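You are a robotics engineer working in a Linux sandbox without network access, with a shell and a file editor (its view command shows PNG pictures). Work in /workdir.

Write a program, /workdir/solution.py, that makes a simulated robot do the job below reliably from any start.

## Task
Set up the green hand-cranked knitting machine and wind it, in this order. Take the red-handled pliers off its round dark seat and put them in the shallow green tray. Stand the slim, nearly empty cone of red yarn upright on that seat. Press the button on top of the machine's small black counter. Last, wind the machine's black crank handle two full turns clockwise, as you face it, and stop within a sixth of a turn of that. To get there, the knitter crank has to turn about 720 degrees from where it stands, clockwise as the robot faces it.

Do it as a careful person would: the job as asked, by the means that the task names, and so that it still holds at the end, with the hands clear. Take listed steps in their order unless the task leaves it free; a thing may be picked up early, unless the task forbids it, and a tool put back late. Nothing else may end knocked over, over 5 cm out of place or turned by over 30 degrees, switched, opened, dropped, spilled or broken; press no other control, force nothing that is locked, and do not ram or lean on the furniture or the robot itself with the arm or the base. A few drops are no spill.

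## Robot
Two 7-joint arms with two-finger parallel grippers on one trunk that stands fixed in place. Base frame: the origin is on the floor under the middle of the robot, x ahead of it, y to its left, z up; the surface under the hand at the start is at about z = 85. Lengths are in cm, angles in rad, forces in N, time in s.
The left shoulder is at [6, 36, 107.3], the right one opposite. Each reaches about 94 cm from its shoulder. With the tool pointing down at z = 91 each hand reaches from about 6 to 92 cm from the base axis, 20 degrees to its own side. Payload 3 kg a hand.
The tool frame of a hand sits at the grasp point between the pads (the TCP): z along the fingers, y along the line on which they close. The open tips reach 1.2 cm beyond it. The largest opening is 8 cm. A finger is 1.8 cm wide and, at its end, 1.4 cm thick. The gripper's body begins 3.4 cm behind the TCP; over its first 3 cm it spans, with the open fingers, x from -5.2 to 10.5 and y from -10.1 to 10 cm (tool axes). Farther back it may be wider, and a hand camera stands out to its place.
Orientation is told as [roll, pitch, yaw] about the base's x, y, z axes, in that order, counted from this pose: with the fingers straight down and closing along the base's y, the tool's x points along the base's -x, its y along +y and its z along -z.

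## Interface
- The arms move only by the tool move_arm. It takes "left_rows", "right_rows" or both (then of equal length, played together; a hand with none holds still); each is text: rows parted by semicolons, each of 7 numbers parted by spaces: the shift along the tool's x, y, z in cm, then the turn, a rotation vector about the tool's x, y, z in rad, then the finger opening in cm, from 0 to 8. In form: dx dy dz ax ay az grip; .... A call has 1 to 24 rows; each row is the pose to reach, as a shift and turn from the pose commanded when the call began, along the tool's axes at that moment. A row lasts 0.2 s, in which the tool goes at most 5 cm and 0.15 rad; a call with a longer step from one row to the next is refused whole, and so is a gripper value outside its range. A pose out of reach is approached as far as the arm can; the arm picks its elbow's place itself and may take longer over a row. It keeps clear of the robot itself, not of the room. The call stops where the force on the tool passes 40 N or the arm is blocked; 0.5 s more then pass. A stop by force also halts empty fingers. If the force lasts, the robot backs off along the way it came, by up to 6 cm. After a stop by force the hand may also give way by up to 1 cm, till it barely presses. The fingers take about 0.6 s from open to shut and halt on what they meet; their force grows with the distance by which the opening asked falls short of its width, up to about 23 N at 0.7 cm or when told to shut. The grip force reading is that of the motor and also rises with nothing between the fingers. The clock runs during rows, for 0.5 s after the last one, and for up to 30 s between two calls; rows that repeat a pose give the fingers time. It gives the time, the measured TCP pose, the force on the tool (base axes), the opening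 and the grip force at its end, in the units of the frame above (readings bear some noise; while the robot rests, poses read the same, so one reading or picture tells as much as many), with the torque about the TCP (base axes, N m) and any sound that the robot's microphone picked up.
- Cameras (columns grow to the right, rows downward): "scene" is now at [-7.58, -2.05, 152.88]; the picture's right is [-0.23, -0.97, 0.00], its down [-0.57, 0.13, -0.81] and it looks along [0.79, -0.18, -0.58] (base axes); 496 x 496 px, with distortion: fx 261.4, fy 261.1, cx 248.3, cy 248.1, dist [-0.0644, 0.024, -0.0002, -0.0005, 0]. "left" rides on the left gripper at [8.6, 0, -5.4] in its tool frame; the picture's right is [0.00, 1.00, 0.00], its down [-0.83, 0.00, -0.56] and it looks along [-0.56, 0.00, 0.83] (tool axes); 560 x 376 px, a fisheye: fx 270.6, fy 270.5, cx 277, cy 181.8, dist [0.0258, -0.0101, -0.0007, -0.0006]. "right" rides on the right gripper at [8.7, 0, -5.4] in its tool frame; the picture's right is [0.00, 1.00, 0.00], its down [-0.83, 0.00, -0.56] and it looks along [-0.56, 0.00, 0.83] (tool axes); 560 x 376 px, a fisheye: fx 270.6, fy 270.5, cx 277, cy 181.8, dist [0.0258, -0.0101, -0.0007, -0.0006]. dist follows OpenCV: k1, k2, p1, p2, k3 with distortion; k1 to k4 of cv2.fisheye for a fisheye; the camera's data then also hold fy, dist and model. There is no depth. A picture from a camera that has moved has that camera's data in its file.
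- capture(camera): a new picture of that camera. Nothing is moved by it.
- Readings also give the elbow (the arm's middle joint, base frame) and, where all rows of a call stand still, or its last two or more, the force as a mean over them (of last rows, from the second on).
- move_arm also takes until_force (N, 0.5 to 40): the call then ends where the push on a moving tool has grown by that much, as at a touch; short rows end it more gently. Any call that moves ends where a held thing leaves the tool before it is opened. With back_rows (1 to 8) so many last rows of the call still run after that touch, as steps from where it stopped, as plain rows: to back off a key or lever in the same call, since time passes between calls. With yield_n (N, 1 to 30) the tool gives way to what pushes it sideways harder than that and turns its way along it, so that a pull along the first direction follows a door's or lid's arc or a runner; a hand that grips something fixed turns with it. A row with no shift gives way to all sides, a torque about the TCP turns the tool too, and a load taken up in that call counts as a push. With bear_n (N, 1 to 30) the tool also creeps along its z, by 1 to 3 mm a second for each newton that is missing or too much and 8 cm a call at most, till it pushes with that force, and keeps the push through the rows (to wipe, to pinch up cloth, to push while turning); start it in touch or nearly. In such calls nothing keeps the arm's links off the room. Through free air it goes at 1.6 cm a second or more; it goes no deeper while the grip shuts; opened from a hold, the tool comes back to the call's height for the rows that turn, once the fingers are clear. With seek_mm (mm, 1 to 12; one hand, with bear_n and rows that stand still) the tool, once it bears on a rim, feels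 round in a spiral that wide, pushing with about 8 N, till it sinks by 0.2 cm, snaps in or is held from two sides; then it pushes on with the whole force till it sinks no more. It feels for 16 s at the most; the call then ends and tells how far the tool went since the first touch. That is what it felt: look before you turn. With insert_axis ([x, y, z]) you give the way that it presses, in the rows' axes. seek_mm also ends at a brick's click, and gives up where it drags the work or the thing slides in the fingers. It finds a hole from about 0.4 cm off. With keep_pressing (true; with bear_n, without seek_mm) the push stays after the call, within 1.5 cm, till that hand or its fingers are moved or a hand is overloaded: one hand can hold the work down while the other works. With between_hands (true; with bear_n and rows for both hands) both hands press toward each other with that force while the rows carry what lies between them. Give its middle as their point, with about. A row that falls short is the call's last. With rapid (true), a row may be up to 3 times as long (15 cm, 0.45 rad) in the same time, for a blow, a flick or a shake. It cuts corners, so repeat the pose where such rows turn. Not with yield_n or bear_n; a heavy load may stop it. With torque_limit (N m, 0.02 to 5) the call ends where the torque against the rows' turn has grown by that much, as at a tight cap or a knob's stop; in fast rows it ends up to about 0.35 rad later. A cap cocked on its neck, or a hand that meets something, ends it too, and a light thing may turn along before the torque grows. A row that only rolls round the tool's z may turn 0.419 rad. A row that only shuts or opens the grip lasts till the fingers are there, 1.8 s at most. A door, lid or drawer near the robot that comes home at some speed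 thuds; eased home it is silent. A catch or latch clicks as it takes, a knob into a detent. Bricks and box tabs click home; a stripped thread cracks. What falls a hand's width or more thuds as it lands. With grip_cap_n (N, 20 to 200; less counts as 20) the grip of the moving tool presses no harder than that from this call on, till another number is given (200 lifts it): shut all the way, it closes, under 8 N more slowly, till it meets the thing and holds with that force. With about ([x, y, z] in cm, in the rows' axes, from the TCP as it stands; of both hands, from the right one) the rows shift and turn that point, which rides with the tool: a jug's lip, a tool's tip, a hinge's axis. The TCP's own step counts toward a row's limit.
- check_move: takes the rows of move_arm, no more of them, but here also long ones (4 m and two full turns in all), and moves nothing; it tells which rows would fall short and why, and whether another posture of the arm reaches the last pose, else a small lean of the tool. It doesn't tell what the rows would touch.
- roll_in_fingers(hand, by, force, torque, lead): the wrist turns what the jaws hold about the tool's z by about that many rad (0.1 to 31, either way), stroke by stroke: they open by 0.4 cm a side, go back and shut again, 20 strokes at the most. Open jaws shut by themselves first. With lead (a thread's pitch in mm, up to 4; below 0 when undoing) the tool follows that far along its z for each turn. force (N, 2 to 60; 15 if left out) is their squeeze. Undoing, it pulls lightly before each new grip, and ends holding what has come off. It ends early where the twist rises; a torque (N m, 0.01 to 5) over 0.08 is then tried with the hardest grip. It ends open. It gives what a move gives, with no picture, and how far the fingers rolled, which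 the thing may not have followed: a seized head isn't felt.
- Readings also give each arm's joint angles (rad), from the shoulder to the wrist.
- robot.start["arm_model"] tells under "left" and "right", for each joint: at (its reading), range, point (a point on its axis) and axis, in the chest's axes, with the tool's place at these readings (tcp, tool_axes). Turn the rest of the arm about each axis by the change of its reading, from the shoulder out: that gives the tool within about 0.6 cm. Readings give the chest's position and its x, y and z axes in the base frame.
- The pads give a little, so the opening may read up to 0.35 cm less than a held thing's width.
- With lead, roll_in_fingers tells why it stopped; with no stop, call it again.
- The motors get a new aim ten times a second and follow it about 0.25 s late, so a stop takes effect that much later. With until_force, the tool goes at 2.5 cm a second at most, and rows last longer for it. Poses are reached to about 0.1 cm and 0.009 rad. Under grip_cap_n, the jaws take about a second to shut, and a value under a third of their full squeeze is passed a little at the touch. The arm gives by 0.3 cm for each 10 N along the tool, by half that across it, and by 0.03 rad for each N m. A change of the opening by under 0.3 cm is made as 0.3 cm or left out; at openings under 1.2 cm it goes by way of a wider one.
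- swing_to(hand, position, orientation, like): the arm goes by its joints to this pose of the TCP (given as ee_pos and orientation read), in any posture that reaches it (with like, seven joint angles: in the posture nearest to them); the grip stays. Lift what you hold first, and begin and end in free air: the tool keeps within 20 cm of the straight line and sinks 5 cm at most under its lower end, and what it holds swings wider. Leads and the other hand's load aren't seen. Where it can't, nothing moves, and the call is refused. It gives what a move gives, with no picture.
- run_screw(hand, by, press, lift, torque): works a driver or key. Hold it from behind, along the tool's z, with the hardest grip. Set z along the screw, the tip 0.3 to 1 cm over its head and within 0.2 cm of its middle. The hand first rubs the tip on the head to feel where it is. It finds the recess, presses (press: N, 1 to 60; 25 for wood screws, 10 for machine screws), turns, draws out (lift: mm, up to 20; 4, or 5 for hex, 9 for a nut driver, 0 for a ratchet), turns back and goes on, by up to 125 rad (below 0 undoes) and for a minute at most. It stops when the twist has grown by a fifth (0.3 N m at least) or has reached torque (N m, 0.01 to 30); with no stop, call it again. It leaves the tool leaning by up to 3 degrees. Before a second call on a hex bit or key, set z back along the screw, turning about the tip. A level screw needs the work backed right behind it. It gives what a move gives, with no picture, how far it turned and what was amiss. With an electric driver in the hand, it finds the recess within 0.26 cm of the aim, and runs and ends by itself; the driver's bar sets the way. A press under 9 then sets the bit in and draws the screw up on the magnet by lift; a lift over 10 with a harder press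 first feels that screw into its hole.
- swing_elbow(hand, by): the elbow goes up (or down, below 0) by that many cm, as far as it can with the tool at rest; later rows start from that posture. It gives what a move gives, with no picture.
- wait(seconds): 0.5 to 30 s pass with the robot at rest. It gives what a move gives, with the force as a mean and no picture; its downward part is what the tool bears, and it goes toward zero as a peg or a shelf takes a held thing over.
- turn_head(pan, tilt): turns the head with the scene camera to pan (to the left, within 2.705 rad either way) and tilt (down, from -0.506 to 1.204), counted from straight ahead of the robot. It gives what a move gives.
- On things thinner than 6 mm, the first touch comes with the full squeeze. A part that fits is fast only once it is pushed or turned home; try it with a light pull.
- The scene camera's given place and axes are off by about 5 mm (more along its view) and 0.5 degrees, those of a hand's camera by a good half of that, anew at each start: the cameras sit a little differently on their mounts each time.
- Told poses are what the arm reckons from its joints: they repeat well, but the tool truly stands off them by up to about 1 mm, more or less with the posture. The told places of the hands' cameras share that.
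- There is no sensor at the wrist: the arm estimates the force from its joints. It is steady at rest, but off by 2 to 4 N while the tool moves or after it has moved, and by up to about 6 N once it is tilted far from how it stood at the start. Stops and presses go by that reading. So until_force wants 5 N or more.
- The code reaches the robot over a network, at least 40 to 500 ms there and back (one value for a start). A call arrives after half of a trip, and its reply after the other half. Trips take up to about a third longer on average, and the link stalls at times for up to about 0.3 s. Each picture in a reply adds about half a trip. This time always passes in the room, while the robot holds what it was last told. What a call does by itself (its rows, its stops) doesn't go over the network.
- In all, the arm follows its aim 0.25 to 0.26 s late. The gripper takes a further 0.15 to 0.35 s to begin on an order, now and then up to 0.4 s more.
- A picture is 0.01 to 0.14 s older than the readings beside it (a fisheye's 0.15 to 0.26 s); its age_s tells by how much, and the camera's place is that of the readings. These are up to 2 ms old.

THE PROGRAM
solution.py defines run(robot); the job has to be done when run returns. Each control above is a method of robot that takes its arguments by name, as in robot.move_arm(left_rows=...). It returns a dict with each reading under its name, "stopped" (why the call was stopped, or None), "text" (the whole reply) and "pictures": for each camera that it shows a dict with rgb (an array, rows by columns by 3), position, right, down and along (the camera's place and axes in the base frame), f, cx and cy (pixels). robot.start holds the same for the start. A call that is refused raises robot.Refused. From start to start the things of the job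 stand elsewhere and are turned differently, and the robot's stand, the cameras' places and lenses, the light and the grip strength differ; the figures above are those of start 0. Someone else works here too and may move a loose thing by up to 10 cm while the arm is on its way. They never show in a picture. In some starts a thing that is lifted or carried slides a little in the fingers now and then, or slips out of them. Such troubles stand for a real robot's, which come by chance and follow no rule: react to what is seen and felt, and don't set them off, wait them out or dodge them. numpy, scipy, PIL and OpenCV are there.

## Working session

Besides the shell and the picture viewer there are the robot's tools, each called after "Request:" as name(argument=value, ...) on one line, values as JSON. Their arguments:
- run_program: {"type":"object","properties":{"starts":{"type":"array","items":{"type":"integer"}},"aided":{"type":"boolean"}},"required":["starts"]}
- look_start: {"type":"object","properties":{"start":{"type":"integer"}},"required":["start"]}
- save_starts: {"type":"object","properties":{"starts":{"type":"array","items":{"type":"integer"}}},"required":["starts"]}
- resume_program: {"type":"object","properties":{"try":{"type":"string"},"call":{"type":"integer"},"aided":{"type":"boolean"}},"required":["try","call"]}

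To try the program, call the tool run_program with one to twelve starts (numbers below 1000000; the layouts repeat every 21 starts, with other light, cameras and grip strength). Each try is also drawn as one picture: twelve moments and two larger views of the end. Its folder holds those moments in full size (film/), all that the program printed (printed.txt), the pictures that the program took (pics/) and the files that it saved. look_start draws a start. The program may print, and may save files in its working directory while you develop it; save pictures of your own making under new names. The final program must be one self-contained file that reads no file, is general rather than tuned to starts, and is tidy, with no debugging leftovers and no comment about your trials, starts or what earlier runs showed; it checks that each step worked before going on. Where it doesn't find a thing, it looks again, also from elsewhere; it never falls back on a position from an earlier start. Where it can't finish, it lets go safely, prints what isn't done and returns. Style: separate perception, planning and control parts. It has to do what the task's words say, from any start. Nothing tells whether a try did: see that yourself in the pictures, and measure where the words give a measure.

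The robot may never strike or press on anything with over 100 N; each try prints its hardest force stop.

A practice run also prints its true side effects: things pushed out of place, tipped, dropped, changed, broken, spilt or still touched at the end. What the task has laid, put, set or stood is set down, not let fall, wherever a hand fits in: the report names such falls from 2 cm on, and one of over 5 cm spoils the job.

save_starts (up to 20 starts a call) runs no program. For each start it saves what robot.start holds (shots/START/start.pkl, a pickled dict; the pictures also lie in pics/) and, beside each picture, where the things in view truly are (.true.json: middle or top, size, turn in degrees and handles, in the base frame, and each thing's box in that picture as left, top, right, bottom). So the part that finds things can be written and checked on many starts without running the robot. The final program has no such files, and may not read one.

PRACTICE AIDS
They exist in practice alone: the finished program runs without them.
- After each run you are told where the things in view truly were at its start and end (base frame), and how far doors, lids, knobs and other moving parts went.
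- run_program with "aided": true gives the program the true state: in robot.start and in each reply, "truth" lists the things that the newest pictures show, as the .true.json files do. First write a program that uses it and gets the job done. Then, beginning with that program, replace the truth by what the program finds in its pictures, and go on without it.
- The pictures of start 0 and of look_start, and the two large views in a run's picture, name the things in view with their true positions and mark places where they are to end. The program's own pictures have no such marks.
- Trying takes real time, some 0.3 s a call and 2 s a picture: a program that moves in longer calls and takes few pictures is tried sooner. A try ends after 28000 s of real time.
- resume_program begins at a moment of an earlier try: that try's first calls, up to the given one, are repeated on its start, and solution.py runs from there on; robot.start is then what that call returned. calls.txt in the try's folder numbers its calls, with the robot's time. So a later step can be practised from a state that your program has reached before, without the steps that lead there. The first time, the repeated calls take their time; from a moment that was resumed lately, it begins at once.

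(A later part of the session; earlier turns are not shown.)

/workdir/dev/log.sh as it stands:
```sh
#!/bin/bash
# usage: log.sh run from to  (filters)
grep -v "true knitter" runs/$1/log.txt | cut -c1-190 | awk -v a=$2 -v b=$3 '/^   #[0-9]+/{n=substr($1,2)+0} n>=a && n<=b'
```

```bash
cd /workdir && dev/log.sh 010_start11 50 125 | grep -v swing_to | cut -c1-165
```

```text
   #50 move_arm l n=6 t=86.5 p=[56.89, 48.4, 105.49] o=[0.003, 0.105, 1.23] F=[-1.0, 0.6, -3.5] gap=0.0/17.8
   #51 move_arm l n=2 t=88.2 p=[56.97, 48.4, 105.45] o=[0.003, 0.105, 1.23] F=[-1.1, 0.8, -1.7] gap=7.99/0.1
let_go left pliers  -> None (0.0s)
   #52 capture left
      true pliers [59.3, 46.9, 85.8] 86.0 1
      true passed sample tray [42.9, 44.7, 86.7] -3.0 0
spot pliers False [58.54 47.13 85.8 ] rpy [ 0.  0. 86.] spread 0.00
   #54 capture left
spot tray True [43.06 44.84 85.  ] rpy [ 0.  0. -3.] 
search tray -> None (0.3s)
   #56 capture left
spot pliers False [58.78 46.95 85.8 ] rpy [ 0.  0. 85.] spread 0.01
   #58 capture left
spot pliers True [58.85 46.95 85.8 ] rpy [ 0.  0. 85.] spread 0.00
search pliers -> None (1.1s)
@drop 0 n58 at [16.  3.  1.] tilt 1 spr 0.00
best_plan  1 -> ('left', array([-0.63,  0.15,  0.32,  2.13, -0.06,  0.88,  1.21]), ['grip [6.5 0.  0.6] op 5.6 w 2.4']) (1.3s)
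   #60 move_arm l n=1 t=102.6 p=[59.38, 53.44, 98.36] o=[-0.005, -0.007, 1.485] F=[0.2, 1.0, -1.0] gap=7.99/0.0
   #61 capture left
spot pliers True [58.48 47.21 85.8 ] rpy [ 0.  0. 86.] spread 0.01
   #62 move_arm l n=4 t=104.5 p=[58.93, 53.67, 90.42] o=[0.002, 0.004, 1.505] F=[0.9, 1.3, -2.6] gap=7.99/0.1
   #63 capture left
spot pliers False None spread 0.01
grasp left pliers  -> False (0.6s)
   #64 move_arm l n=6 t=107.3 p=[58.85, 53.67, 102.38] o=[0.002, 0.003, 1.503] F=[-0.6, -1.6, -1.8] gap=7.99/0.0
let_go left pliers  -> None (0.0s)
   #65 capture left
spot pliers True [58.44 47.11 85.8 ] rpy [ 0.  0. 86.] spread 0.01
   #67 capture left
spot tray True [43.11 44.84 85.  ] rpy [ 0.  0. -3.] 
search tray -> None (0.3s)
best_plan  2 -> ('left', array([-0.59,  0.14,  0.27,  2.14, -0.05,  0.87,  1.21]), ['grip [6.5 0.  0.6] op 5.6 w 2.4']) (1.3s)
   #69 move_arm l n=1 t=115.8 p=[58.85, 53.62, 98.42] o=[0.0, -0.005, 1.501] F=[-0.6, -0.3, -1.9] gap=7.99/0.1
   #70 capture left
spot pliers True [58.47 47.16 85.8 ] rpy [ 0.  0. 86.] spread 0.01
   #71 move_arm l n=5 t=117.8 p=[58.98, 53.56, 90.37] o=[0.0, 0.004, 1.492] F=[0.9, 0.9, -2.4] gap=7.99/0.1
   #72 capture left
spot pliers False None spread 0.01
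grasp left pliers  -> False (0.6s)
   #73 move_arm l n=6 t=120.6 p=[58.97, 53.55, 102.32] o=[0.0, 0.004, 1.492] F=[0.0, 2.3, -2.4] gap=7.99/0.1
let_go left pliers  -> None (0.0s)
   #74 capture left
spot pliers True [58.46 47.16 85.8 ] rpy [ 0.  0. 86.] spread 0.01
   #76 capture left
spot tray True [43.11 44.75 85.  ] rpy [ 0.  0. -3.] 
search tray -> None (0.3s)
best_plan  3 -> ('left', array([-0.57,  0.13,  0.25,  2.14, -0.04,  0.87,  1.21]), ['grip [6.5 0.  0.6] op 5.6 w 2.4']) (1.3s)
   #78 move_arm l n=1 t=129.1 p=[58.87, 53.73, 98.4] o=[0.002, -0.002, 1.503] F=[0.3, 0.9, -1.0] gap=7.99/0.0
   #79 capture left
spot pliers True [58.46 47.16 85.8 ] rpy [ 0.  0. 86.] spread 0.01
   #80 move_arm l n=5 t=131.2 p=[58.93, 53.56, 90.45] o=[-0.005, -0.002, 1.503] F=[0.5, 0.3, -1.6] gap=7.99/0.0
   #81 capture left
spot pliers False None spread 0.01
grasp left pliers  -> False (0.7s)
   #82 move_arm l n=6 t=134.0 p=[58.86, 53.62, 102.43] o=[-0.003, 0.0, 1.503] F=[1.3, -0.9, -3.5] gap=7.99/0.1
let_go left pliers  -> None (0.0s)
   #83 capture left
spot pliers True [58.48 47.06 85.8 ] rpy [ 0.  0. 86.] spread 0.01
   #85 capture left
spot tray True [43.11 44.84 85.  ] rpy [ 0.  0. -3.] 
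search tray -> None (0.3s)
best_plan  4 -> ('left', array([-1.68,  0.5 ,  1.42,  2.18, -0.61,  0.91, -1.55]), ['grip [6.5  0.05 0.87] op 5.6 w 2.4']) (1.3s)
   #89 move_arm l n=1 t=146.7 p=[58.39, 53.53, 98.64] o=[0.068, 0.002, -1.639] F=[-0.9, 0.6, -0.5] gap=7.99/0.1
   #90 capture left
spot pliers True [58.55 46.21 85.8 ] rpy [ 0.  0. 86.] spread 0.01
   #91 move_arm l n=5 t=148.8 p=[58.9, 52.75, 90.62] o=[0.073, -0.002, -1.648] F=[2.2, 0.2, -0.1] gap=7.99/0.1
   #92 capture left
spot pliers True [58.5  45.88 85.8 ] rpy [ 0.  0. 86.] spread 0.03
   #93 move_arm l n=2 t=150.7 p=[58.89, 52.76, 90.64] o=[0.073, 0.0, -1.648] F=[2.5, 0.4, -0.3] gap=5.58/0.0
   #94 move_arm l n=8 t=153.1 p=[58.91, 52.21, 86.69] o=[0.07, -0.002, -1.639] F=[1.4, 0.6, -0.6] gap=5.58/0.1
   #95 move_arm l n=2 t=154.8 p=[58.9, 52.3, 86.7] o=[0.071, -0.002, -1.639] F=[0.9, 0.8, -1.1] gap=2.41/23.1
grasp left pliers  -> True (0.2s)
   #96 move_arm l n=8 t=157.2 p=[58.99, 52.32, 97.87] o=[0.071, -0.002, -1.639] F=[-0.5, 1.9, -5.0] gap=2.41/23.0
   #97 move_arm l n=18 t=161.5 p=[49.65, 44.58, 97.85] o=[0.073, -0.005, 3.091] F=[2.2, 1.2, -1.2] gap=2.41/22.9 heard=thud
   #98 capture left
      true pliers [46.8, 43.6, 92.2] 3.0 53
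tray_unmoved  -> False (0.0s)
land_pliers left  -> False (0.0s)
   #99 move_arm l n=2 t=163.0 p=[49.59, 44.57, 101.98] o=[0.071, -0.002, 3.089] F=[0.2, -0.7, -4.4] gap=2.41/23.2
rise left 4.150000000000006 -> None (0.0s)
   #100 capture left
      true pliers [47.1, 43.5, 96.1] 3.0 56
spot tray False None 
   #101 move_arm l n=4 t=164.9 p=[49.52, 44.59, 110.02] o=[0.071, -0.002, 3.089] F=[0.9, 1.2, -3.0] gap=2.41/22.7
rise left 8.019999999999996 -> None (0.0s)
   #102 capture left
      true pliers [47.2, 43.5, 104.0] 4.0 57
spot tray False None 
   #103 turn_head l n=1 t=166.5 p=[49.54, 44.56, 110.0] o=[0.071, -0.002, 3.087] F=[1.0, 1.2, -3.0] gap=2.41/23.2
   #104 capture scene
      true pliers [47.2, 43.5, 104.0] 4.0 58
spot tray False None 
   #105 turn_head l n=1 t=168.6 p=[49.54, 44.56, 110.0] o=[0.071, -0.002, 3.087] F=[0.8, 1.3, -2.8] gap=2.41/23.2
   #106 capture scene
spot tray False None 
   #107 turn_head l n=1 t=170.9 p=[49.54, 44.56, 110.0] o=[0.071, -0.002, 3.087] F=[0.9, 1.2, -2.6] gap=2.41/23.0
   #108 capture scene
spot tray False None 
   #109 turn_head l n=1 t=172.9 p=[49.54, 44.56, 110.0] o=[0.071, -0.002, 3.087] F=[0.9, 1.1, -2.9] gap=2.41/23.4
   #110 capture scene
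spot tray False None 
   #111 turn_head l n=1 t=174.8 p=[49.54, 44.56, 110.0] o=[0.071, -0.002, 3.087] F=[1.0, 1.3, -2.9] gap=2.41/23.1
   #112 capture scene
      true pliers [47.3, 43.5, 104.0] 4.0 58
spot tray False None 
   #113 move_arm l n=11 t=178.2 p=[49.65, 44.52, 93.98] o=[0.07, -0.003, 3.086] F=[2.4, 0.7, 0.9] gap=2.31/23.1
   #114 move_arm l n=12 t=181.3 p=[49.59, 44.6, 93.74] o=[0.072, -0.007, 3.089] F=[0.0, 0.9, -2.8] gap=2.28/23.2
   #115 capture left
      true pliers [46.2, 43.6, 90.2] 2.0 33
tray_unmoved  -> False (0.0s)
land_pliers left  -> False (0.0s)
   #116 move_arm l n=4 t=183.2 p=[49.55, 44.58, 102.03] o=[0.074, 0.0, 3.089] F=[0.6, 1.1, -2.5] gap=2.28/22.9
rise left 8.260000000000005 -> None (0.0s)
   #117 capture left
      true pliers [46.2, 43.5, 98.4] 3.0 33
spot tray False None 
   #118 move_arm l n=4 t=185.1 p=[49.43, 44.58, 109.99] o=[0.072, -0.002, 3.089] F=[-1.4, 0.0, -4.1] gap=2.28/22.7
rise left 7.969999999999999 -> None (0.0s)
   #119 capture left
      true pliers [46.1, 43.5, 106.4] 3.0 33
spot tray False None 
   #120 turn_head l n=1 t=186.8 p=[49.44, 44.55, 109.97] o=[0.072, 0.0, 3.088] F=[-1.6, 0.1, -4.0] gap=2.28/23.3
   #121 capture scene
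spot tray False None 
   #122 turn_head l n=1 t=188.8 p=[49.44, 44.55, 109.97] o=[0.072, 0.0, 3.088] F=[-1.5, 0.0, -4.1] gap=2.28/22.6
   #123 capture scene
spot tray False None 
   #124 turn_head l n=1 t=191.0 p=[49.44, 44.55, 109.97] o=[0.072, 0.0, 3.088] F=[-1.7, -0.1, -4.0] gap=2.28/22.7
   #125 capture scene
spot tray False None 
```

```bash
cd /workdir && ls && wc -l src/*.py dev/*.py && cat build.sh && cat src/a_geometry.py
```

```text
build.sh
dev
old
pics
runs
shots
solution.py
src
start0
   189 src/a_geometry.py
   451 src/b_percept.py
   658 src/c_plan.py
   153 src/d_control.py
   407 src/e_job.py
    35 dev/cal.py
    24 dev/cal2.py
    46 dev/cam.py
    23 dev/col.py
     4 dev/crop.py
    29 dev/ctl.py
    68 dev/dbg.py
    20 dev/dims.py
    38 dev/drop_pliers.py
    19 dev/e1.py
    22 dev/e2.py
    29 dev/e3.py
     5 dev/ed.py
    19 dev/ev1.py
     6 dev/ev2.py
    14 dev/g1.py
    10 dev/g2.py
    51 dev/kin.py
    25 dev/kin0.py
    29 dev/lib.py
    11 dev/mont.py
    16 dev/ortho.py
    11 dev/ov1.py
    13 dev/pl1.py
    18 dev/pl2.py
    19 dev/pp1.py
    11 dev/t1.py
     9 dev/t2.py
    16 dev/t3.py
    15 dev/t4.py
    10 dev/t5.py
     9 dev/tab2.py
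     8 dev/tile.py
    20 dev/tr1.py
  2560 total
#!/bin/bash
cd /workdir
python - "$@" <<'P'
import glob,sys
parts=[open(f).read().strip('\n') for f in sorted(glob.glob('src/*.py'))+sys.argv[1:]]
open('solution.py','w').write('\n\n\n'.join(parts)+'\n')
P
python -c "import ast;ast.parse(open('solution.py').read())" && wc -l solution.py
"""Set up the hand-cranked knitting machine and wind it.

Pliers from the seat into the tray, the yarn cone onto the seat, the counter's
button pressed, the crank wound two turns clockwise.

Parts: geometry and shapes, perception, planning, control, and the job itself.
Lengths are in cm, angles in rad, forces in N; places are in the base frame.
"""
import itertools
from dataclasses import dataclass, replace

import cv2
import numpy as np
from scipy.spatial.distance import cdist
from scipy.spatial.transform import Rotation

# =============================================================================
# Geometry and shapes
# =============================================================================

X, Y, Z = np.eye(3)
HANDS = ("left", "right")
OTHER = {"left": "right", "right": "left"}
FINGERS_DOWN = np.diag([-1.0, 1.0, -1.0])


def unit(v):
    v = np.asarray(v, float)
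    return v / np.maximum(np.linalg.norm(v, axis=-1, keepdims=True), 1e-9)


def wrap(angle):
    return (angle + np.pi) % (2 * np.pi) - np.pi


def turn(axis, angle):
    """Rotation matrices about the x, y or z axis (0, 1, 2); angle may be an array."""
    angle = np.asarray(angle, float)
    i, j = (axis + 1) % 3, (axis + 2) % 3
    m = np.zeros(angle.shape + (3, 3))
    m[..., axis, axis] = 1
    m[..., i, i] = m[..., j, j] = np.cos(angle)
    m[..., j, i] = np.sin(angle)
    m[..., i, j] = -m[..., j, i]
    return m


def rotvec(matrix):
    return Rotation.from_matrix(matrix).as_rotvec()


def rotation(vector):
    return Rotation.from_rotvec(vector).as_matrix()


def axes_from(z, x):
    """The frame with this z axis whose x axis is nearest to x."""
    z = unit(z)
    x = unit(x - z * np.dot(z, x))
    return np.column_stack([x, np.cross(z, x), z])


def bearing(v):
    return np.arctan2(v[1], v[0])


class Pose:
    """A place p and axes R."""

    def __init__(self, p=(0, 0, 0), R=np.eye(3)):
        self.p, self.R = np.array(p, float), R

    @classmethod
    def flat(cls, x, y, z, yaw):
        return cls((x, y, z), turn(2, yaw))

    def __call__(self, points):
        return np.asarray(points, float) @ self.R.T + self.p

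    def __mul__(self, other):
        return Pose(self(other.p), self.R @ other.R)

    def local(self, points):
        return (np.asarray(points, float) - self.p) @ self.R

    def inverse(self):
        return Pose(-self.p @ self.R, self.R.T)

    def moved(self, shift):
        return Pose(self.p + shift, self.R)

    def backed(self, distance):
        return self.moved(-distance * self.R[:, 2])

    def distance(self, other):
        return np.linalg.norm(self.p - other.p)

    def angle(self, other):
        return np.linalg.norm(rotvec(self.R.T @ other.R))

    @property
    def yaw(self):
        return bearing(self.R[:, 0])


def box(low, high):
    return np.array(list(itertools.product(*zip(low, high))), float)


def rings(profile, centre=(0, 0), count=24):
    """Points of a body of revolution about z, from (height, radius) pairs."""
    a = np.linspace(0, 2 * np.pi, count, endpoint=False)
    return np.vstack([np.column_stack([centre[0] + r * np.cos(a), centre[1] + r * np.sin(a),
                                       np.full(count, z)]) for z, r in profile])


def beads(start, end, count, radius):
    """Spheres (x, y, z, radius) along a line."""
    return np.column_stack([np.linspace(start, end, count), np.full(count, radius)])


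BENCH_Z = 85.0

# The machine, from the point of the bench under the seat's middle: x to its back, y to its left.
PLATE = ((-14.7, -44.7, 0.0), (15.8, 10.7, 1.5))
SEAT_RADIUS, SEAT_TOP = 8.4, 2.1
COUNTER = ((-14.0, -16.85, 1.5), (-10.0, -10.15, 5.8))
BUTTON = np.array([-12.0, -13.5, 7.1])
HEAD_AXIS = (1.0, -27.0)
HEAD_DRUMS = ((0.0, 20.0, 12.0), (19.0, 24.0, 12.0), (24.0, 36.0, 9.5))  # low, high, radius
GEARBOX = ((-17.0, -31.5, 13.0), (-6.0, -22.5, 23.5))
MAST = ((14.0, -14.0, 0.0), (14.0, -14.0, 51.0), (0.0, 0.0, 51.0))
CRANK_AXIS = (-27.0, 18.5)  # y, z
CRANK_RADIUS = 7.0
HANDLE_END, HANDLE_ROOT, HANDLE_RADIUS = -23.0, -16.2, 1.05

# The tray, from the middle of its underside, x along its long side.
TRAY_OUTER, TRAY_INNER, TRAY_FLOOR, TRAY_RIM = (10.65, 7.65), (9.5, 6.5), 0.4, 3.5

# The cone, from the middle of its foot: (height, radius).
CONE_YARN = ((0.95, 3.15), (2.4, 3.85), (15.3, 2.58), (16.05, 2.2))
CONE_TUBE = ((16.3, 1.75), (17.4, 1.75))
CONE_FOOT = ((0.0, 3.05), (1.3, 3.35))
CONE_HEIGHT = 17.4

# The pliers, from their middle, x toward the jaws. They are two halves on a pin.
PLIERS_HANDLE = ((0.9, 1.48, 0.0, 0.88), (-1.2, 1.83, -0.05, 0.73),  # x, y, z, radius
                 (-4.5, 2.09, -0.14, 0.66), (-8.05, 2.03, -0.2, 0.64))
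PLIERS_HEAD = ((2.2, 1.2), (7.0, 1.2), (8.65, 0.65))  # x, half width
PLIERS_PIN = 4.45
PLIERS_RISE = 0.8  # of their middle over what they lie on


def pliers_half(side, spread):
    """The pose of the half whose handle lies to a side (1 or -1), with the handles spread by an angle."""
    return Pose(PLIERS_PIN * X, turn(2, -side * spread / 2)) * Pose(-PLIERS_PIN * X)


def handle_point(angle, x):
    """A point of the crank handle's axis; the angle runs clockwise from the bottom."""
    return np.array([x, CRANK_AXIS[0] + CRANK_RADIUS * np.sin(angle),
                     CRANK_AXIS[1] - CRANK_RADIUS * np.cos(angle)])


def crank_angle(point):
    """The angle at which the crank's handle is nearest to a point in the machine's axes."""
    return np.arctan2(point[1] - CRANK_AXIS[0], CRANK_AXIS[1] - point[2])


def cone_radius(height):
    return np.interp(height, *zip(*(CONE_YARN + CONE_TUBE)))


def upright(cone):
    return cone.R[2, 2] > np.cos(0.25)


def surface_under(point, machine, tray=None):
    """Height of the seat, plate, tray floor or bench at a place."""
    x, y, _ = machine.local(point)
    if np.hypot(x, y) < SEAT_RADIUS:
        return machine.p[2] + SEAT_TOP
    if PLATE[0][0] < x < PLATE[1][0] and PLATE[0][1] < y < PLATE[1][1]:
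        return machine.p[2] + PLATE[1][2]
    if tray is not None and (np.abs(tray.local(point)[:2]) < TRAY_INNER).all():
        return tray.p[2] + TRAY_FLOOR
    return machine.p[2]
```

```bash
cd /workdir && cat src/b_percept.py
```

```text
# =============================================================================
# Perception: colour classes, and shape models fitted to their silhouettes
# =============================================================================

def ramp(value, no, yes):
    return np.clip((value - no) / (yes - no), 0, 1)


def likeness(rgb, colour):
    """How much each pixel looks like a colour class, from 0 to 1."""
    r, g, b = np.moveaxis(rgb.astype(np.float32) + 4, -1, 0)
    high, low = np.maximum(np.maximum(r, g), b), np.minimum(np.minimum(r, g), b)
    if colour == "enamel":
        terms = ramp(r / g, 0.92, 0.76), ramp(b / g, 1.02, 0.92), ramp(b / g, 0.45, 0.58), ramp(g, 35, 60)
    elif colour == "tray":
        terms = ramp(r / g, 0.75, 0.5), ramp(b / g, 0.72, 0.6), ramp(g, 25, 45)
    elif colour == "yarn":
        terms = ramp(g / r, 0.5, 0.2), ramp(b / r, 0.5, 0.3), ramp(r, 35, 60)
    elif colour == "red":
        terms = ramp(g / r, 0.72, 0.48), ramp((g - b) / r, 0.22, 0.13), ramp(r, 35, 60)
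    elif colour == "grip":
        terms = likeness(rgb, "red"), ramp(g / r, 0.1, 0.17)
    elif colour == "steel":
        terms = ramp(low / high, 0.74, 0.86), 0.45 + 0.55 * ramp(high, 85, 135)
    elif colour == "seat":
        terms = (ramp(low / high, 0.72, 0.86),)
    elif colour == "grey":
        terms = (ramp(low / high - high / 770, 0.56, 0.66),)
    elif colour == "black":
        terms = ramp(high, 105, 65), ramp(high - low, 36, 20)
    elif colour == "orange":
        terms = ramp(g / r, 0.7, 0.62), ramp(g / r, 0.3, 0.4), ramp(b / r, 0.38, 0.28), ramp(r, 90, 130)
    else:
        raise ValueError(colour)
    return np.minimum.reduce(terms)


class View:
    """A picture with its camera; for a hand's camera also the tool's pose and opening."""

    def __init__(self, picture, tool=None, gap=8.0):
        self.rgb, self.tool, self.gap = np.ascontiguousarray(picture["rgb"]), tool, gap
        self.camera = Pose(picture["position"],
                           axes_from(np.array(picture["along"]), np.array(picture["right"])))
        self.focal = np.array([picture["f"], picture.get("fy", picture["f"])])
        self.centre = np.array([picture["cx"], picture["cy"]])
        self.dist = np.array(picture["dist"], float)
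        self.fisheye = picture["model"] == "fisheye"

    def pixels(self, points):
        """Where points show in the picture, and whether they can be seen there."""
        x, y, z = np.moveaxis(self.camera.local(points), -1, 0)
        off_axis = np.arctan2(np.hypot(x, y), z)
        if self.fisheye:
            scale = np.polyval([*self.dist[3::-1], 1], off_axis ** 2) * off_axis / (np.hypot(x, y) + 1e-9)
            u, v = x * scale, y * scale
        else:
            k1, k2, p1, p2, k3 = self.dist
            x, y = x / np.maximum(z, 1e-3), y / np.maximum(z, 1e-3)
            r2 = np.minimum(x * x + y * y, 9)
            scale = 1 + r2 * (k1 + r2 * (k2 + r2 * k3))
            u = x * scale + 2 * p1 * x * y + p2 * (r2 + 2 * x * x)
            v = y * scale + 2 * p2 * x * y + p1 * (r2 + 2 * y * y)
        uv = np.stack([u, v], -1) * self.focal + self.centre
        seen = (off_axis < 1.0) & (uv > 1).all(-1) & (uv < np.array(self.rgb.shape[1::-1]) - 2).all(-1)
        if self.tool is not None:
            seen &= ~self._behind_hand(points)
        return uv, seen

    def _behind_hand(self, points):
        """Whether the own fingers or gripper body cover the way to these points."""
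        eye = self.tool.local(self.camera.p)
        ray = self.tool.local(points) - eye
        covered = np.zeros(ray.shape[:-1], bool)
        for face in (2.3, 1.1, 0.0, -1.1):
            reach = (face - eye[0]) / np.minimum(ray[..., 0], -1e-6)
            y, z = np.abs(eye[1] + reach * ray[..., 1]), eye[2] + reach * ray[..., 2]
            covered |= (z < -3.1) & (y < 11)
            if face < 2:
                out = y - self.gap / 2
                covered |= (z < 1.5) & (out > -0.3) & (out < 1.5 + 0.5 * np.maximum(-z, 0))
        return covered

    def sample(self, points):
        """The picture's colours at a grid of points, and which of them are seen."""
        uv, seen = self.pixels(points)
        uv = np.clip(uv, -10, 5000).astype(np.float32)
        return cv2.remap(self.rgb, uv[..., 0], uv[..., 1], cv2.INTER_LINEAR), seen

    def blobs(self, colour, height, least, join=0.0, hidden=()):
        """Patches of a colour as they would lie at a height, largest first, each as its points."""
        cell = 0.5
        xs, ys = np.meshgrid(np.arange(15, 125, cell), np.arange(-95, 105, cell), indexing="ij")
        grid = np.stack([xs, ys, np.full_like(xs, height)], -1)
        rgb, seen = self.sample(grid)
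        mask = ((likeness(rgb, colour) > 0.5) & seen).astype(np.uint8)
        for solid in hidden:
            rays = solid - self.camera.p
            shade = self.camera.p + rays * (height - self.camera.p[2]) / np.minimum(rays[:, 2:], -0.5)
            corners = ((shade[:, 1::-1] - grid[0, 0, 1::-1]) / cell).astype(np.int32)
            cv2.fillConvexPoly(mask, cv2.convexHull(corners), 0)
        if join:
            lumps = cv2.dilate(mask, np.ones((int(join / cell),) * 2, np.uint8))
        else:
            lumps = mask = cv2.morphologyEx(mask, cv2.MORPH_OPEN, np.ones((5, 5), np.uint8))
        count, labels = cv2.connectedComponents(lumps)
        patches = [grid[(labels == i) & (mask > 0)] for i in range(1, count)]
        return sorted((p for p in patches if len(p) * cell ** 2 >= least), key=len, reverse=True)


class Window:
    """The surroundings of a point, redrawn as a distortion-free picture to paint models into.

    Nothing is known of what lies behind the hidden solids, or behind pixels of the covering colours.
    """

    def __init__(self, view, middle, radius, size=220, hidden=(), covering=()):
        way = middle - view.camera.p
        self.camera = Pose(view.camera.p, axes_from(way, view.camera.R[:, 0]))
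        half_angle = np.arcsin(min(radius / np.linalg.norm(way), 0.85))
        self.size, self.focal = size, size / 2 / np.tan(half_angle)
        u, v = (np.indices((size, size))[::-1] - size / 2) / self.focal
        self.rgb, self.seen = view.sample(self.camera(np.stack([u, v, np.ones_like(u)], -1)))
        self.seen &= self.paint([(solid, None) for solid in hidden])[0] == 0
        for colour in covering:
            cover = cv2.morphologyEx((likeness(self.rgb, colour) > 0.5).astype(np.uint8), cv2.MORPH_OPEN, np.ones((3, 3)))
            self.seen &= cv2.dilate(cover, np.ones((3, 3))) == 0
        self._votes = {}

    def paint(self, parts):
        """An image of colour numbers, from 1, and those colours; later parts cover earlier ones."""
        image, colours = np.zeros((self.size, self.size), np.uint8), list(dict.fromkeys(c for _, c in parts))
        for points, colour in parts:
            local = self.camera.local(points)
            uv = local[:, :2] / np.maximum(local[:, 2:], 1.0) * self.focal + self.size / 2
            hull = cv2.convexHull(np.round(uv * 16).astype(np.int32))
            cv2.fillConvexPoly(image, hull, colours.index(colour) + 1, shift=4)
        return image, colours

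    def votes(self, colour):
        """Per pixel: 1 for this colour, -1 against it, 0 where nothing is known."""
        if colour not in self._votes:
            votes = np.zeros(self.seen.shape) if colour is None else 2 * likeness(self.rgb, colour) - 1
            self._votes[colour] = (votes * self.seen).astype(np.float32)
        return self._votes[colour]

    def score(self, parts):
        image, colours = self.paint(parts)
        return sum(self.votes(colour)[image == number].sum() for number, colour in enumerate(colours, 1))

    def agreement(self, parts, colour):
        """Overlap over union of model and picture for one colour, and the share of the model seen."""
        image, colours = self.paint(parts)
        model, shown = image == colours.index(colour) + 1, self.votes(colour) > 0
        near = cv2.dilate(model.astype(np.uint8), np.ones((self.size // 8,) * 2, np.uint8)) > 0
        union = ((model & self.seen) | (shown & near)).sum()
        return (model & shown).sum() / max(union, 1), (model & self.seen).sum() / max(model.sum(), 1)


def climb(score, start, steps, halvings=5):
    """Pattern search for the values that maximise a score."""
    best, steps = np.array(start, float), np.array(steps, float)
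    top = score(best)
    for _ in range(halvings):
        for _ in range(12):
            before = best
            for move in np.vstack([np.diag(steps), -np.diag(steps)]):
                if move.any() and (value := score(best + move)) > top:
                    best, top = best + move, value
            if best is before:
                break
            if (value := score(2 * best - before)) > top:
                best, top = 2 * best - before, value
        steps = steps / 2
    return best, top


def placed(pose, parts):
    return [(pose(points), colour) for points, colour in parts]


def maximise(score, guesses, steps, tries=4):
    """The values that score highest, searched from the best of some guesses."""
    guesses = sorted(guesses, key=score, reverse=True)[:tries]
    rough = max((climb(score, guess, steps, 2) for guess in guesses), key=lambda found: found[1])
    return climb(score, rough[0], np.array(steps) / 2)[0]


def fit(window, parts, pose_of, guesses, steps, tries=4):
    """The pose at which a rigid model best matches a window."""
    return pose_of(*maximise(lambda values: window.score(placed(pose_of(*values), parts)), guesses, steps, tries))


def convincing(window, pose, parts, colour, overlap, share=0.35):
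    found, seen = window.agreement(placed(pose, parts), colour)
    return found > overlap and seen > share


def pliers_half_parts(side):
    ball = rings([(-0.9, 0.45), (-0.5, 0.87), (0, 1), (0.5, 0.87), (0.9, 0.45)], count=8)
    knots = [ball * r + (x, side * y, z) for x, y, z, r in PLIERS_HANDLE]
    jaw = np.array([(x, -side * y, z) for x, w in PLIERS_HEAD for y in (0, w) for z in (-0.4, 0.4)])
    return [(jaw, "steel")] + [(np.vstack(pair), "red") for pair in zip(knots, knots[1:])]


def pliers_parts(spread):
    return [part for side, parts in PLIERS_HALVES.items() for part in placed(pliers_half(side, spread), parts)]


COUNTER_PARTS = [(box(*COUNTER), "black")]
MACHINE_PARTS = [(box(*PLATE), "enamel"),
                 (rings([(PLATE[1][2], SEAT_RADIUS), (SEAT_TOP, SEAT_RADIUS)]), "seat"), *COUNTER_PARTS]
TRAY_PARTS = [(np.vstack([box((*-np.array(TRAY_OUTER), TRAY_RIM - 0.6), (*TRAY_OUTER, TRAY_RIM)),
                          box((*(-0.5 - np.array(TRAY_INNER)), 0), (*(0.5 + np.array(TRAY_INNER)), 0))]), "tray")]
CONE_PARTS = [(rings(CONE_YARN), "yarn"), (rings(CONE_TUBE), None), (rings(CONE_FOOT), None)]
PLIERS_HALVES = {side: pliers_half_parts(side) for side in (1, -1)}


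def cone_cover(cone):
    """What the cone hides, with a margin; nothing if its place is unknown."""
    return [] if cone is None else [cone(rings([(-0.5, 4.8), (CONE_HEIGHT + 0.7, 3.2)]))]


def pliers_cover(pliers):
    if pliers is None:
        return []
    return [pliers(box((2.5, -1.7, -0.7), (9.2, 1.7, 0.7))), pliers(box((-9.4, -3.2, -1.0), (2.5, 3.2, 1.0)))]


def head_cover(machine):
    """What the machine's head, legs and crank hide."""
    sweep = [handle_point(a, x) for a in np.arange(0, 6.3, 0.5) for x in (HANDLE_END - 1, HANDLE_ROOT)]
    return [machine(rings([(1.6, 11.5), (24, 13), (36, 9)], HEAD_AXIS)), machine(np.array(sweep))]


def find_machine(view):
    """The machine's pose from a picture that shows most of its base plate, or None."""
    for patch in view.blobs("enamel", BENCH_Z + PLATE[1][2], 300, join=3)[:2]:
        middle = np.median(patch, axis=0)
        window = Window(view, middle, 55, size=130)
        guesses = [(middle[0] + dx, middle[1] + dy, yaw)
                   for dx in range(-24, 9, 4) for dy in range(4, 33, 4) for yaw in (-0.4, -0.2, 0, 0.2, 0.4)]
        rough = fit(window, MACHINE_PARTS, lambda x, y, yaw: Pose.flat(x, y, BENCH_Z, yaw), guesses, (2, 2, 0.06))
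        if machine := refine_machine(view, rough):
            return machine
    return None


def refine_machine(view, guess, hidden=()):
    """The machine's pose near a guess, from its plate, seat and counter, or None."""
    window = Window(view, guess((0, -14, 2)), 34, size=340, hidden=[*head_cover(guess), *hidden])
    machine = fit(window, MACHINE_PARTS, lambda x, y, yaw: Pose.flat(x, y, guess.p[2], yaw),
                  [(*guess.p[:2], guess.yaw)], (0.8, 0.8, 0.02))
    return machine if convincing(window, machine, MACHINE_PARTS, "enamel", 0.65, 0.15) else None


def find_button(view, machine):
    """The top of the button, from the counter's outline, or None."""
    window = Window(view, machine(BUTTON - 2 * Z), 8)
    pose = fit(window, COUNTER_PARTS, lambda x, y: machine.moved((x, y, 0)), [(0, 0)], (0.4, 0.4))
    good = convincing(window, pose, COUNTER_PARTS, "black", 0.6, 0.7) and pose.distance(machine) < 1.5
    return pose(BUTTON) if good else None


def find_crank(view, machine):
    """The crank's angle, clockwise from the bottom, or None."""
    rod = rings([(HANDLE_END, HANDLE_RADIUS), (HANDLE_ROOT, 0.9 * HANDLE_RADIUS)])[:, ::-1]
    window = Window(view, machine(((HANDLE_END + HANDLE_ROOT) / 2, *CRANK_AXIS)), 11,
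                    hidden=[machine(box(np.array(COUNTER[0]) - 0.5, np.array(COUNTER[1]) + (0.5, 0.5, 1.3)))])

    def pose_of(angle):
        return machine * Pose(handle_point(angle, 0))

    handle = fit(window, [(rod, "black")], pose_of, np.arange(0, 6.28, 0.07)[:, None], (0.04,))
    return crank_angle(machine.local(handle.p)) if convincing(window, handle, [(rod, "black")], "black", 0.45) else None


def find_tray(view, guess=None):
    """The tray's pose, or None; with a guess, only near that. Things may cover much of it."""
    if guess is not None:
        searches = [(guess.p + TRAY_RIM * Z, [(*guess.p[:2], guess.yaw)])]
    else:
        middles = [np.median(patch, axis=0) for patch in view.blobs("tray", BENCH_Z + TRAY_RIM, 40, join=6)[:3]]
        searches = [(m, list(itertools.product(m[0] + np.arange(-6, 7, 3), m[1] + np.arange(-6, 7, 3),
                                               np.arange(0, 3.1, 0.26)))) for m in middles]
    for middle, guesses in searches:
        window = Window(view, middle, 19, size=300, covering=("red", "grey", "black"))
        tray = fit(window, TRAY_PARTS, lambda x, y, yaw: Pose.flat(x, y, BENCH_Z, yaw), guesses, (1.5, 1.5, 0.1), 16)
        if convincing(window, tray, TRAY_PARTS, "tray", 0.86, 0.25):
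            return tray
    return None


@dataclass
class Sighting:
    """The pliers' pose and spread as fitted to a window."""
    window: Window
    pose: Pose
    spread: float

    def convinces(self, overlap):
        return convincing(self.window, self.pose, pliers_parts(self.spread), "red", overlap, 0.5)

    def agrees(self, other):
        return self.pose.distance(other.pose) < 4 and self.pose.angle(other.pose) < 0.5

    def parallax(self, other):
        return np.linalg.norm(unit(self.window.camera.p - self.pose.p) - unit(other.window.camera.p - self.pose.p))


def find_pliers(view, machine, tray=None, cone=None, guess=None):
    """A sighting of the pliers, taken to lie level, or None. They are looked for near a guess first."""
    hidden = cone_cover(cone)
    if guess is not None:
        window = Window(view, guess(-X), 12, size=320, hidden=hidden)
        found = fit_level_pliers(window, machine, tray, guess(-3.5 * X), [guess.yaw])
        if found.pose.distance(guess) < 1.5 and found.convinces(0.66):
            return found
    for patch in view.blobs("grip", machine.p[2] + 2, 4, join=4, hidden=hidden)[:6]:
        if np.ptp(patch, axis=0).max() > 24:
            continue
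        level = surface_under(patch.mean(0), machine, tray) + PLIERS_RISE
        ray = patch.mean(0) - view.camera.p
        middle = view.camera.p + ray * (level - view.camera.p[2]) / ray[2]
        window = Window(view, middle, 15, size=320, hidden=hidden)
        found = fit_level_pliers(window, machine, tray, middle, np.arange(0, 6.28, 0.2))
        if found.convinces(0.4):
            return found
    return None


def track_pliers(view, pose, spread, cone=None):
    """A sighting of pliers that lie nearly as they were seen before, or None."""
    found = shift_pliers(Window(view, pose(-X), 12, size=320, hidden=cone_cover(cone)), pose, [(0, 0, 0, spread)])
    return found if found.pose.distance(pose) < 1.5 and found.convinces(0.6) else None


def shift_pliers(window, pose, guesses):
    """Fit the pliers at a given height and lean. A guess is a shift in x and y, a turn and the spread."""
    def pose_of(x, y, yaw):
        return Pose(pose(-3.5 * X) + (x, y, 0), turn(2, yaw) @ pose.R) * Pose(3.5 * X)

    def score(values):
        return window.score(placed(pose_of(*values[:3]), pliers_parts(abs(values[3]))))

    *values, spread = maximise(score, guesses, (0.8, 0.8, 0.1, 0.08), 6)
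    return Sighting(window, pose_of(*values), abs(spread))


def fit_level_pliers(window, machine, tray, handles, yaws):
    """Pliers that lie on the bench, plate, seat or tray, with their handles' middle near a point."""
    def laid(pose, support):
        return pose.moved((surface_under(support, machine, tray) + PLIERS_RISE - pose.p[2]) * Z)

    rough = shift_pliers(window, laid(Pose(handles + 3.5 * X), handles),
                         [(0, 0, yaw, spread) for yaw in yaws for spread in (0, 0.2, 0.4)])
    return shift_pliers(window, laid(rough.pose, rough.pose(X)), [(0, 0, 0, rough.spread)])


def surely_level(sighting, machine, tray):
    """Whether pliers lie well on the machine's plate or inside the tray, where nothing can prop them up."""
    outline = sighting.pose(np.vstack([points for points, _ in pliers_parts(sighting.spread)]))
    if tray is not None and (off := (np.abs(tray.local(outline)[:, :2]) - TRAY_INNER).max(1)).min() < 3:
        return off.max() < 0 and sighting.convinces(0.66)
    on_plate = all(surface_under(sighting.pose(x * X), machine) > machine.p[2] for x in (-2, 4))
    by_counter = (np.abs(machine.local(outline) - BUTTON)[:, :2] < (3, 4.5)).all(1).any()
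    return on_plate and not by_counter and sighting.convinces(0.66)


def fit_leaning_pliers(sightings):
    """From level sightings made from different places, the pliers as they truly lie, level or propped up."""
    level, windows = sightings[0], [sighting.window for sighting in sightings]
    handles = level.pose * Pose(-3.5 * X)

    def pose_of(values):
        return handles * Pose(values[:3], rotation(values[3:6])) * Pose(3.5 * X)

    def score(values):
        parts = placed(pose_of(values), pliers_parts(abs(values[6])))
        return sum(window.score(parts) for window in windows)

    rising = unit(handles.local(level.window.camera.p))
    guesses = [(*rise * rising, roll, pitch, 0, level.spread) for rise in (0, 1.2, 2.4, 3.6)
               for roll in (0, -0.4, 0.4, -0.9, 0.9) for pitch in (0, -0.25, 0.25)]
    values = maximise(score, guesses, (0.6, 0.6, 0.6, 0.15, 0.08, 0.06, 0.06), 8)
    if values[2] < 0.9 and abs(values[3]) < 0.22 and abs(values[4]) < 0.09:
        return level
    return Sighting(level.window, pose_of(values), abs(values[6]))


def tilted_cone(x, y, z, yaw, tilt):
    """The cone with its middle at a place and its axis tilted from upright toward a bearing."""
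    return Pose((x, y, z), turn(2, yaw) @ turn(1, tilt)) * Pose(-CONE_HEIGHT / 2 * Z)


def cone_parts(window, cone):
    """The yarn, and over it the bare end of the tube that faces the camera."""
    yarn, top, foot = CONE_PARTS
    eye = cone.local(window.camera.p)[2]
    return [yarn, top] if eye > CONE_TUBE[0][0] else [yarn, foot] if eye < CONE_YARN[0][0] else [yarn]


def cone_score(window, cone):
    return window.score(placed(cone, cone_parts(window, cone)))


def fit_cone(window, pose_of, guesses, steps):
    return pose_of(*maximise(lambda values: cone_score(window, pose_of(*values)), guesses, steps))


def convincing_cone(window, cone, overlap, share):
    return convincing(window, cone, cone_parts(window, cone), "yarn", overlap, share)


def find_cone(view, machine):
    """The pose of the cone, standing or lying, or None."""
    def standing(x, y):
        return Pose((x, y, surface_under((x, y, 0), machine)))

    for patch in view.blobs("yarn", machine.p[2] + 5, 30)[:3]:
        ray = np.median(patch, axis=0) - view.camera.p
        spots = [view.camera.p + ray * (z - view.camera.p[2]) / ray[2] for z in machine.p[2] + np.array([3, 6, 9, 12])]
        window = Window(view, spots[2], 17)
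        cone = fit_cone(window, standing, [spot[:2] for spot in spots], (1.5, 1.5))
        if not convincing_cone(window, cone, 0.88, 0.35):
            guesses = [(*spots[0][:2], surface_under(spots[0], machine) + 3.1, yaw, np.pi / 2 + 0.09)
                       for yaw in np.arange(0, 6.28, 0.3)]
            fallen = fit_cone(window, tilted_cone, guesses, (1.5, 1.5, 0.7, 0.15, 0.05))
            cone = max(cone, fallen, key=lambda pose: cone_score(window, pose))
        if convincing_cone(window, cone, 0.7, 0.5):
            return cone
    return None


def find_held_cone(view, guess):
    """The pose of the cone between the fingers, where it may have slid or tipped from a guess, or None."""
    window, in_hand = Window(view, guess(11 * Z), 8, size=260), view.tool.inverse() * guess

    def pose_of(x, z, tip):
        return view.tool * Pose((x, 0, z), turn(1, tip)) * in_hand

    guesses = [(*(-slide * (turn(1, tip) @ in_hand.R[:, 2])[::2]), tip)
               for slide in (0, 1, 2, 3, 4) for tip in np.arange(-0.6, 0.61, 0.15)]
    cone = fit_cone(window, pose_of, guesses, (0.4, 0.4, 0.06))
    return cone if convincing_cone(window, cone, 0.85, 0.3) else None


def find_winder(view):
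    """The point of the bench under the orange winder that stands beside the machine, or None."""
    patches = view.blobs("orange", BENCH_Z + 9, 60, join=3)
    return np.array([*patches[0].mean(0)[:2], BENCH_Z]) if patches else None
```

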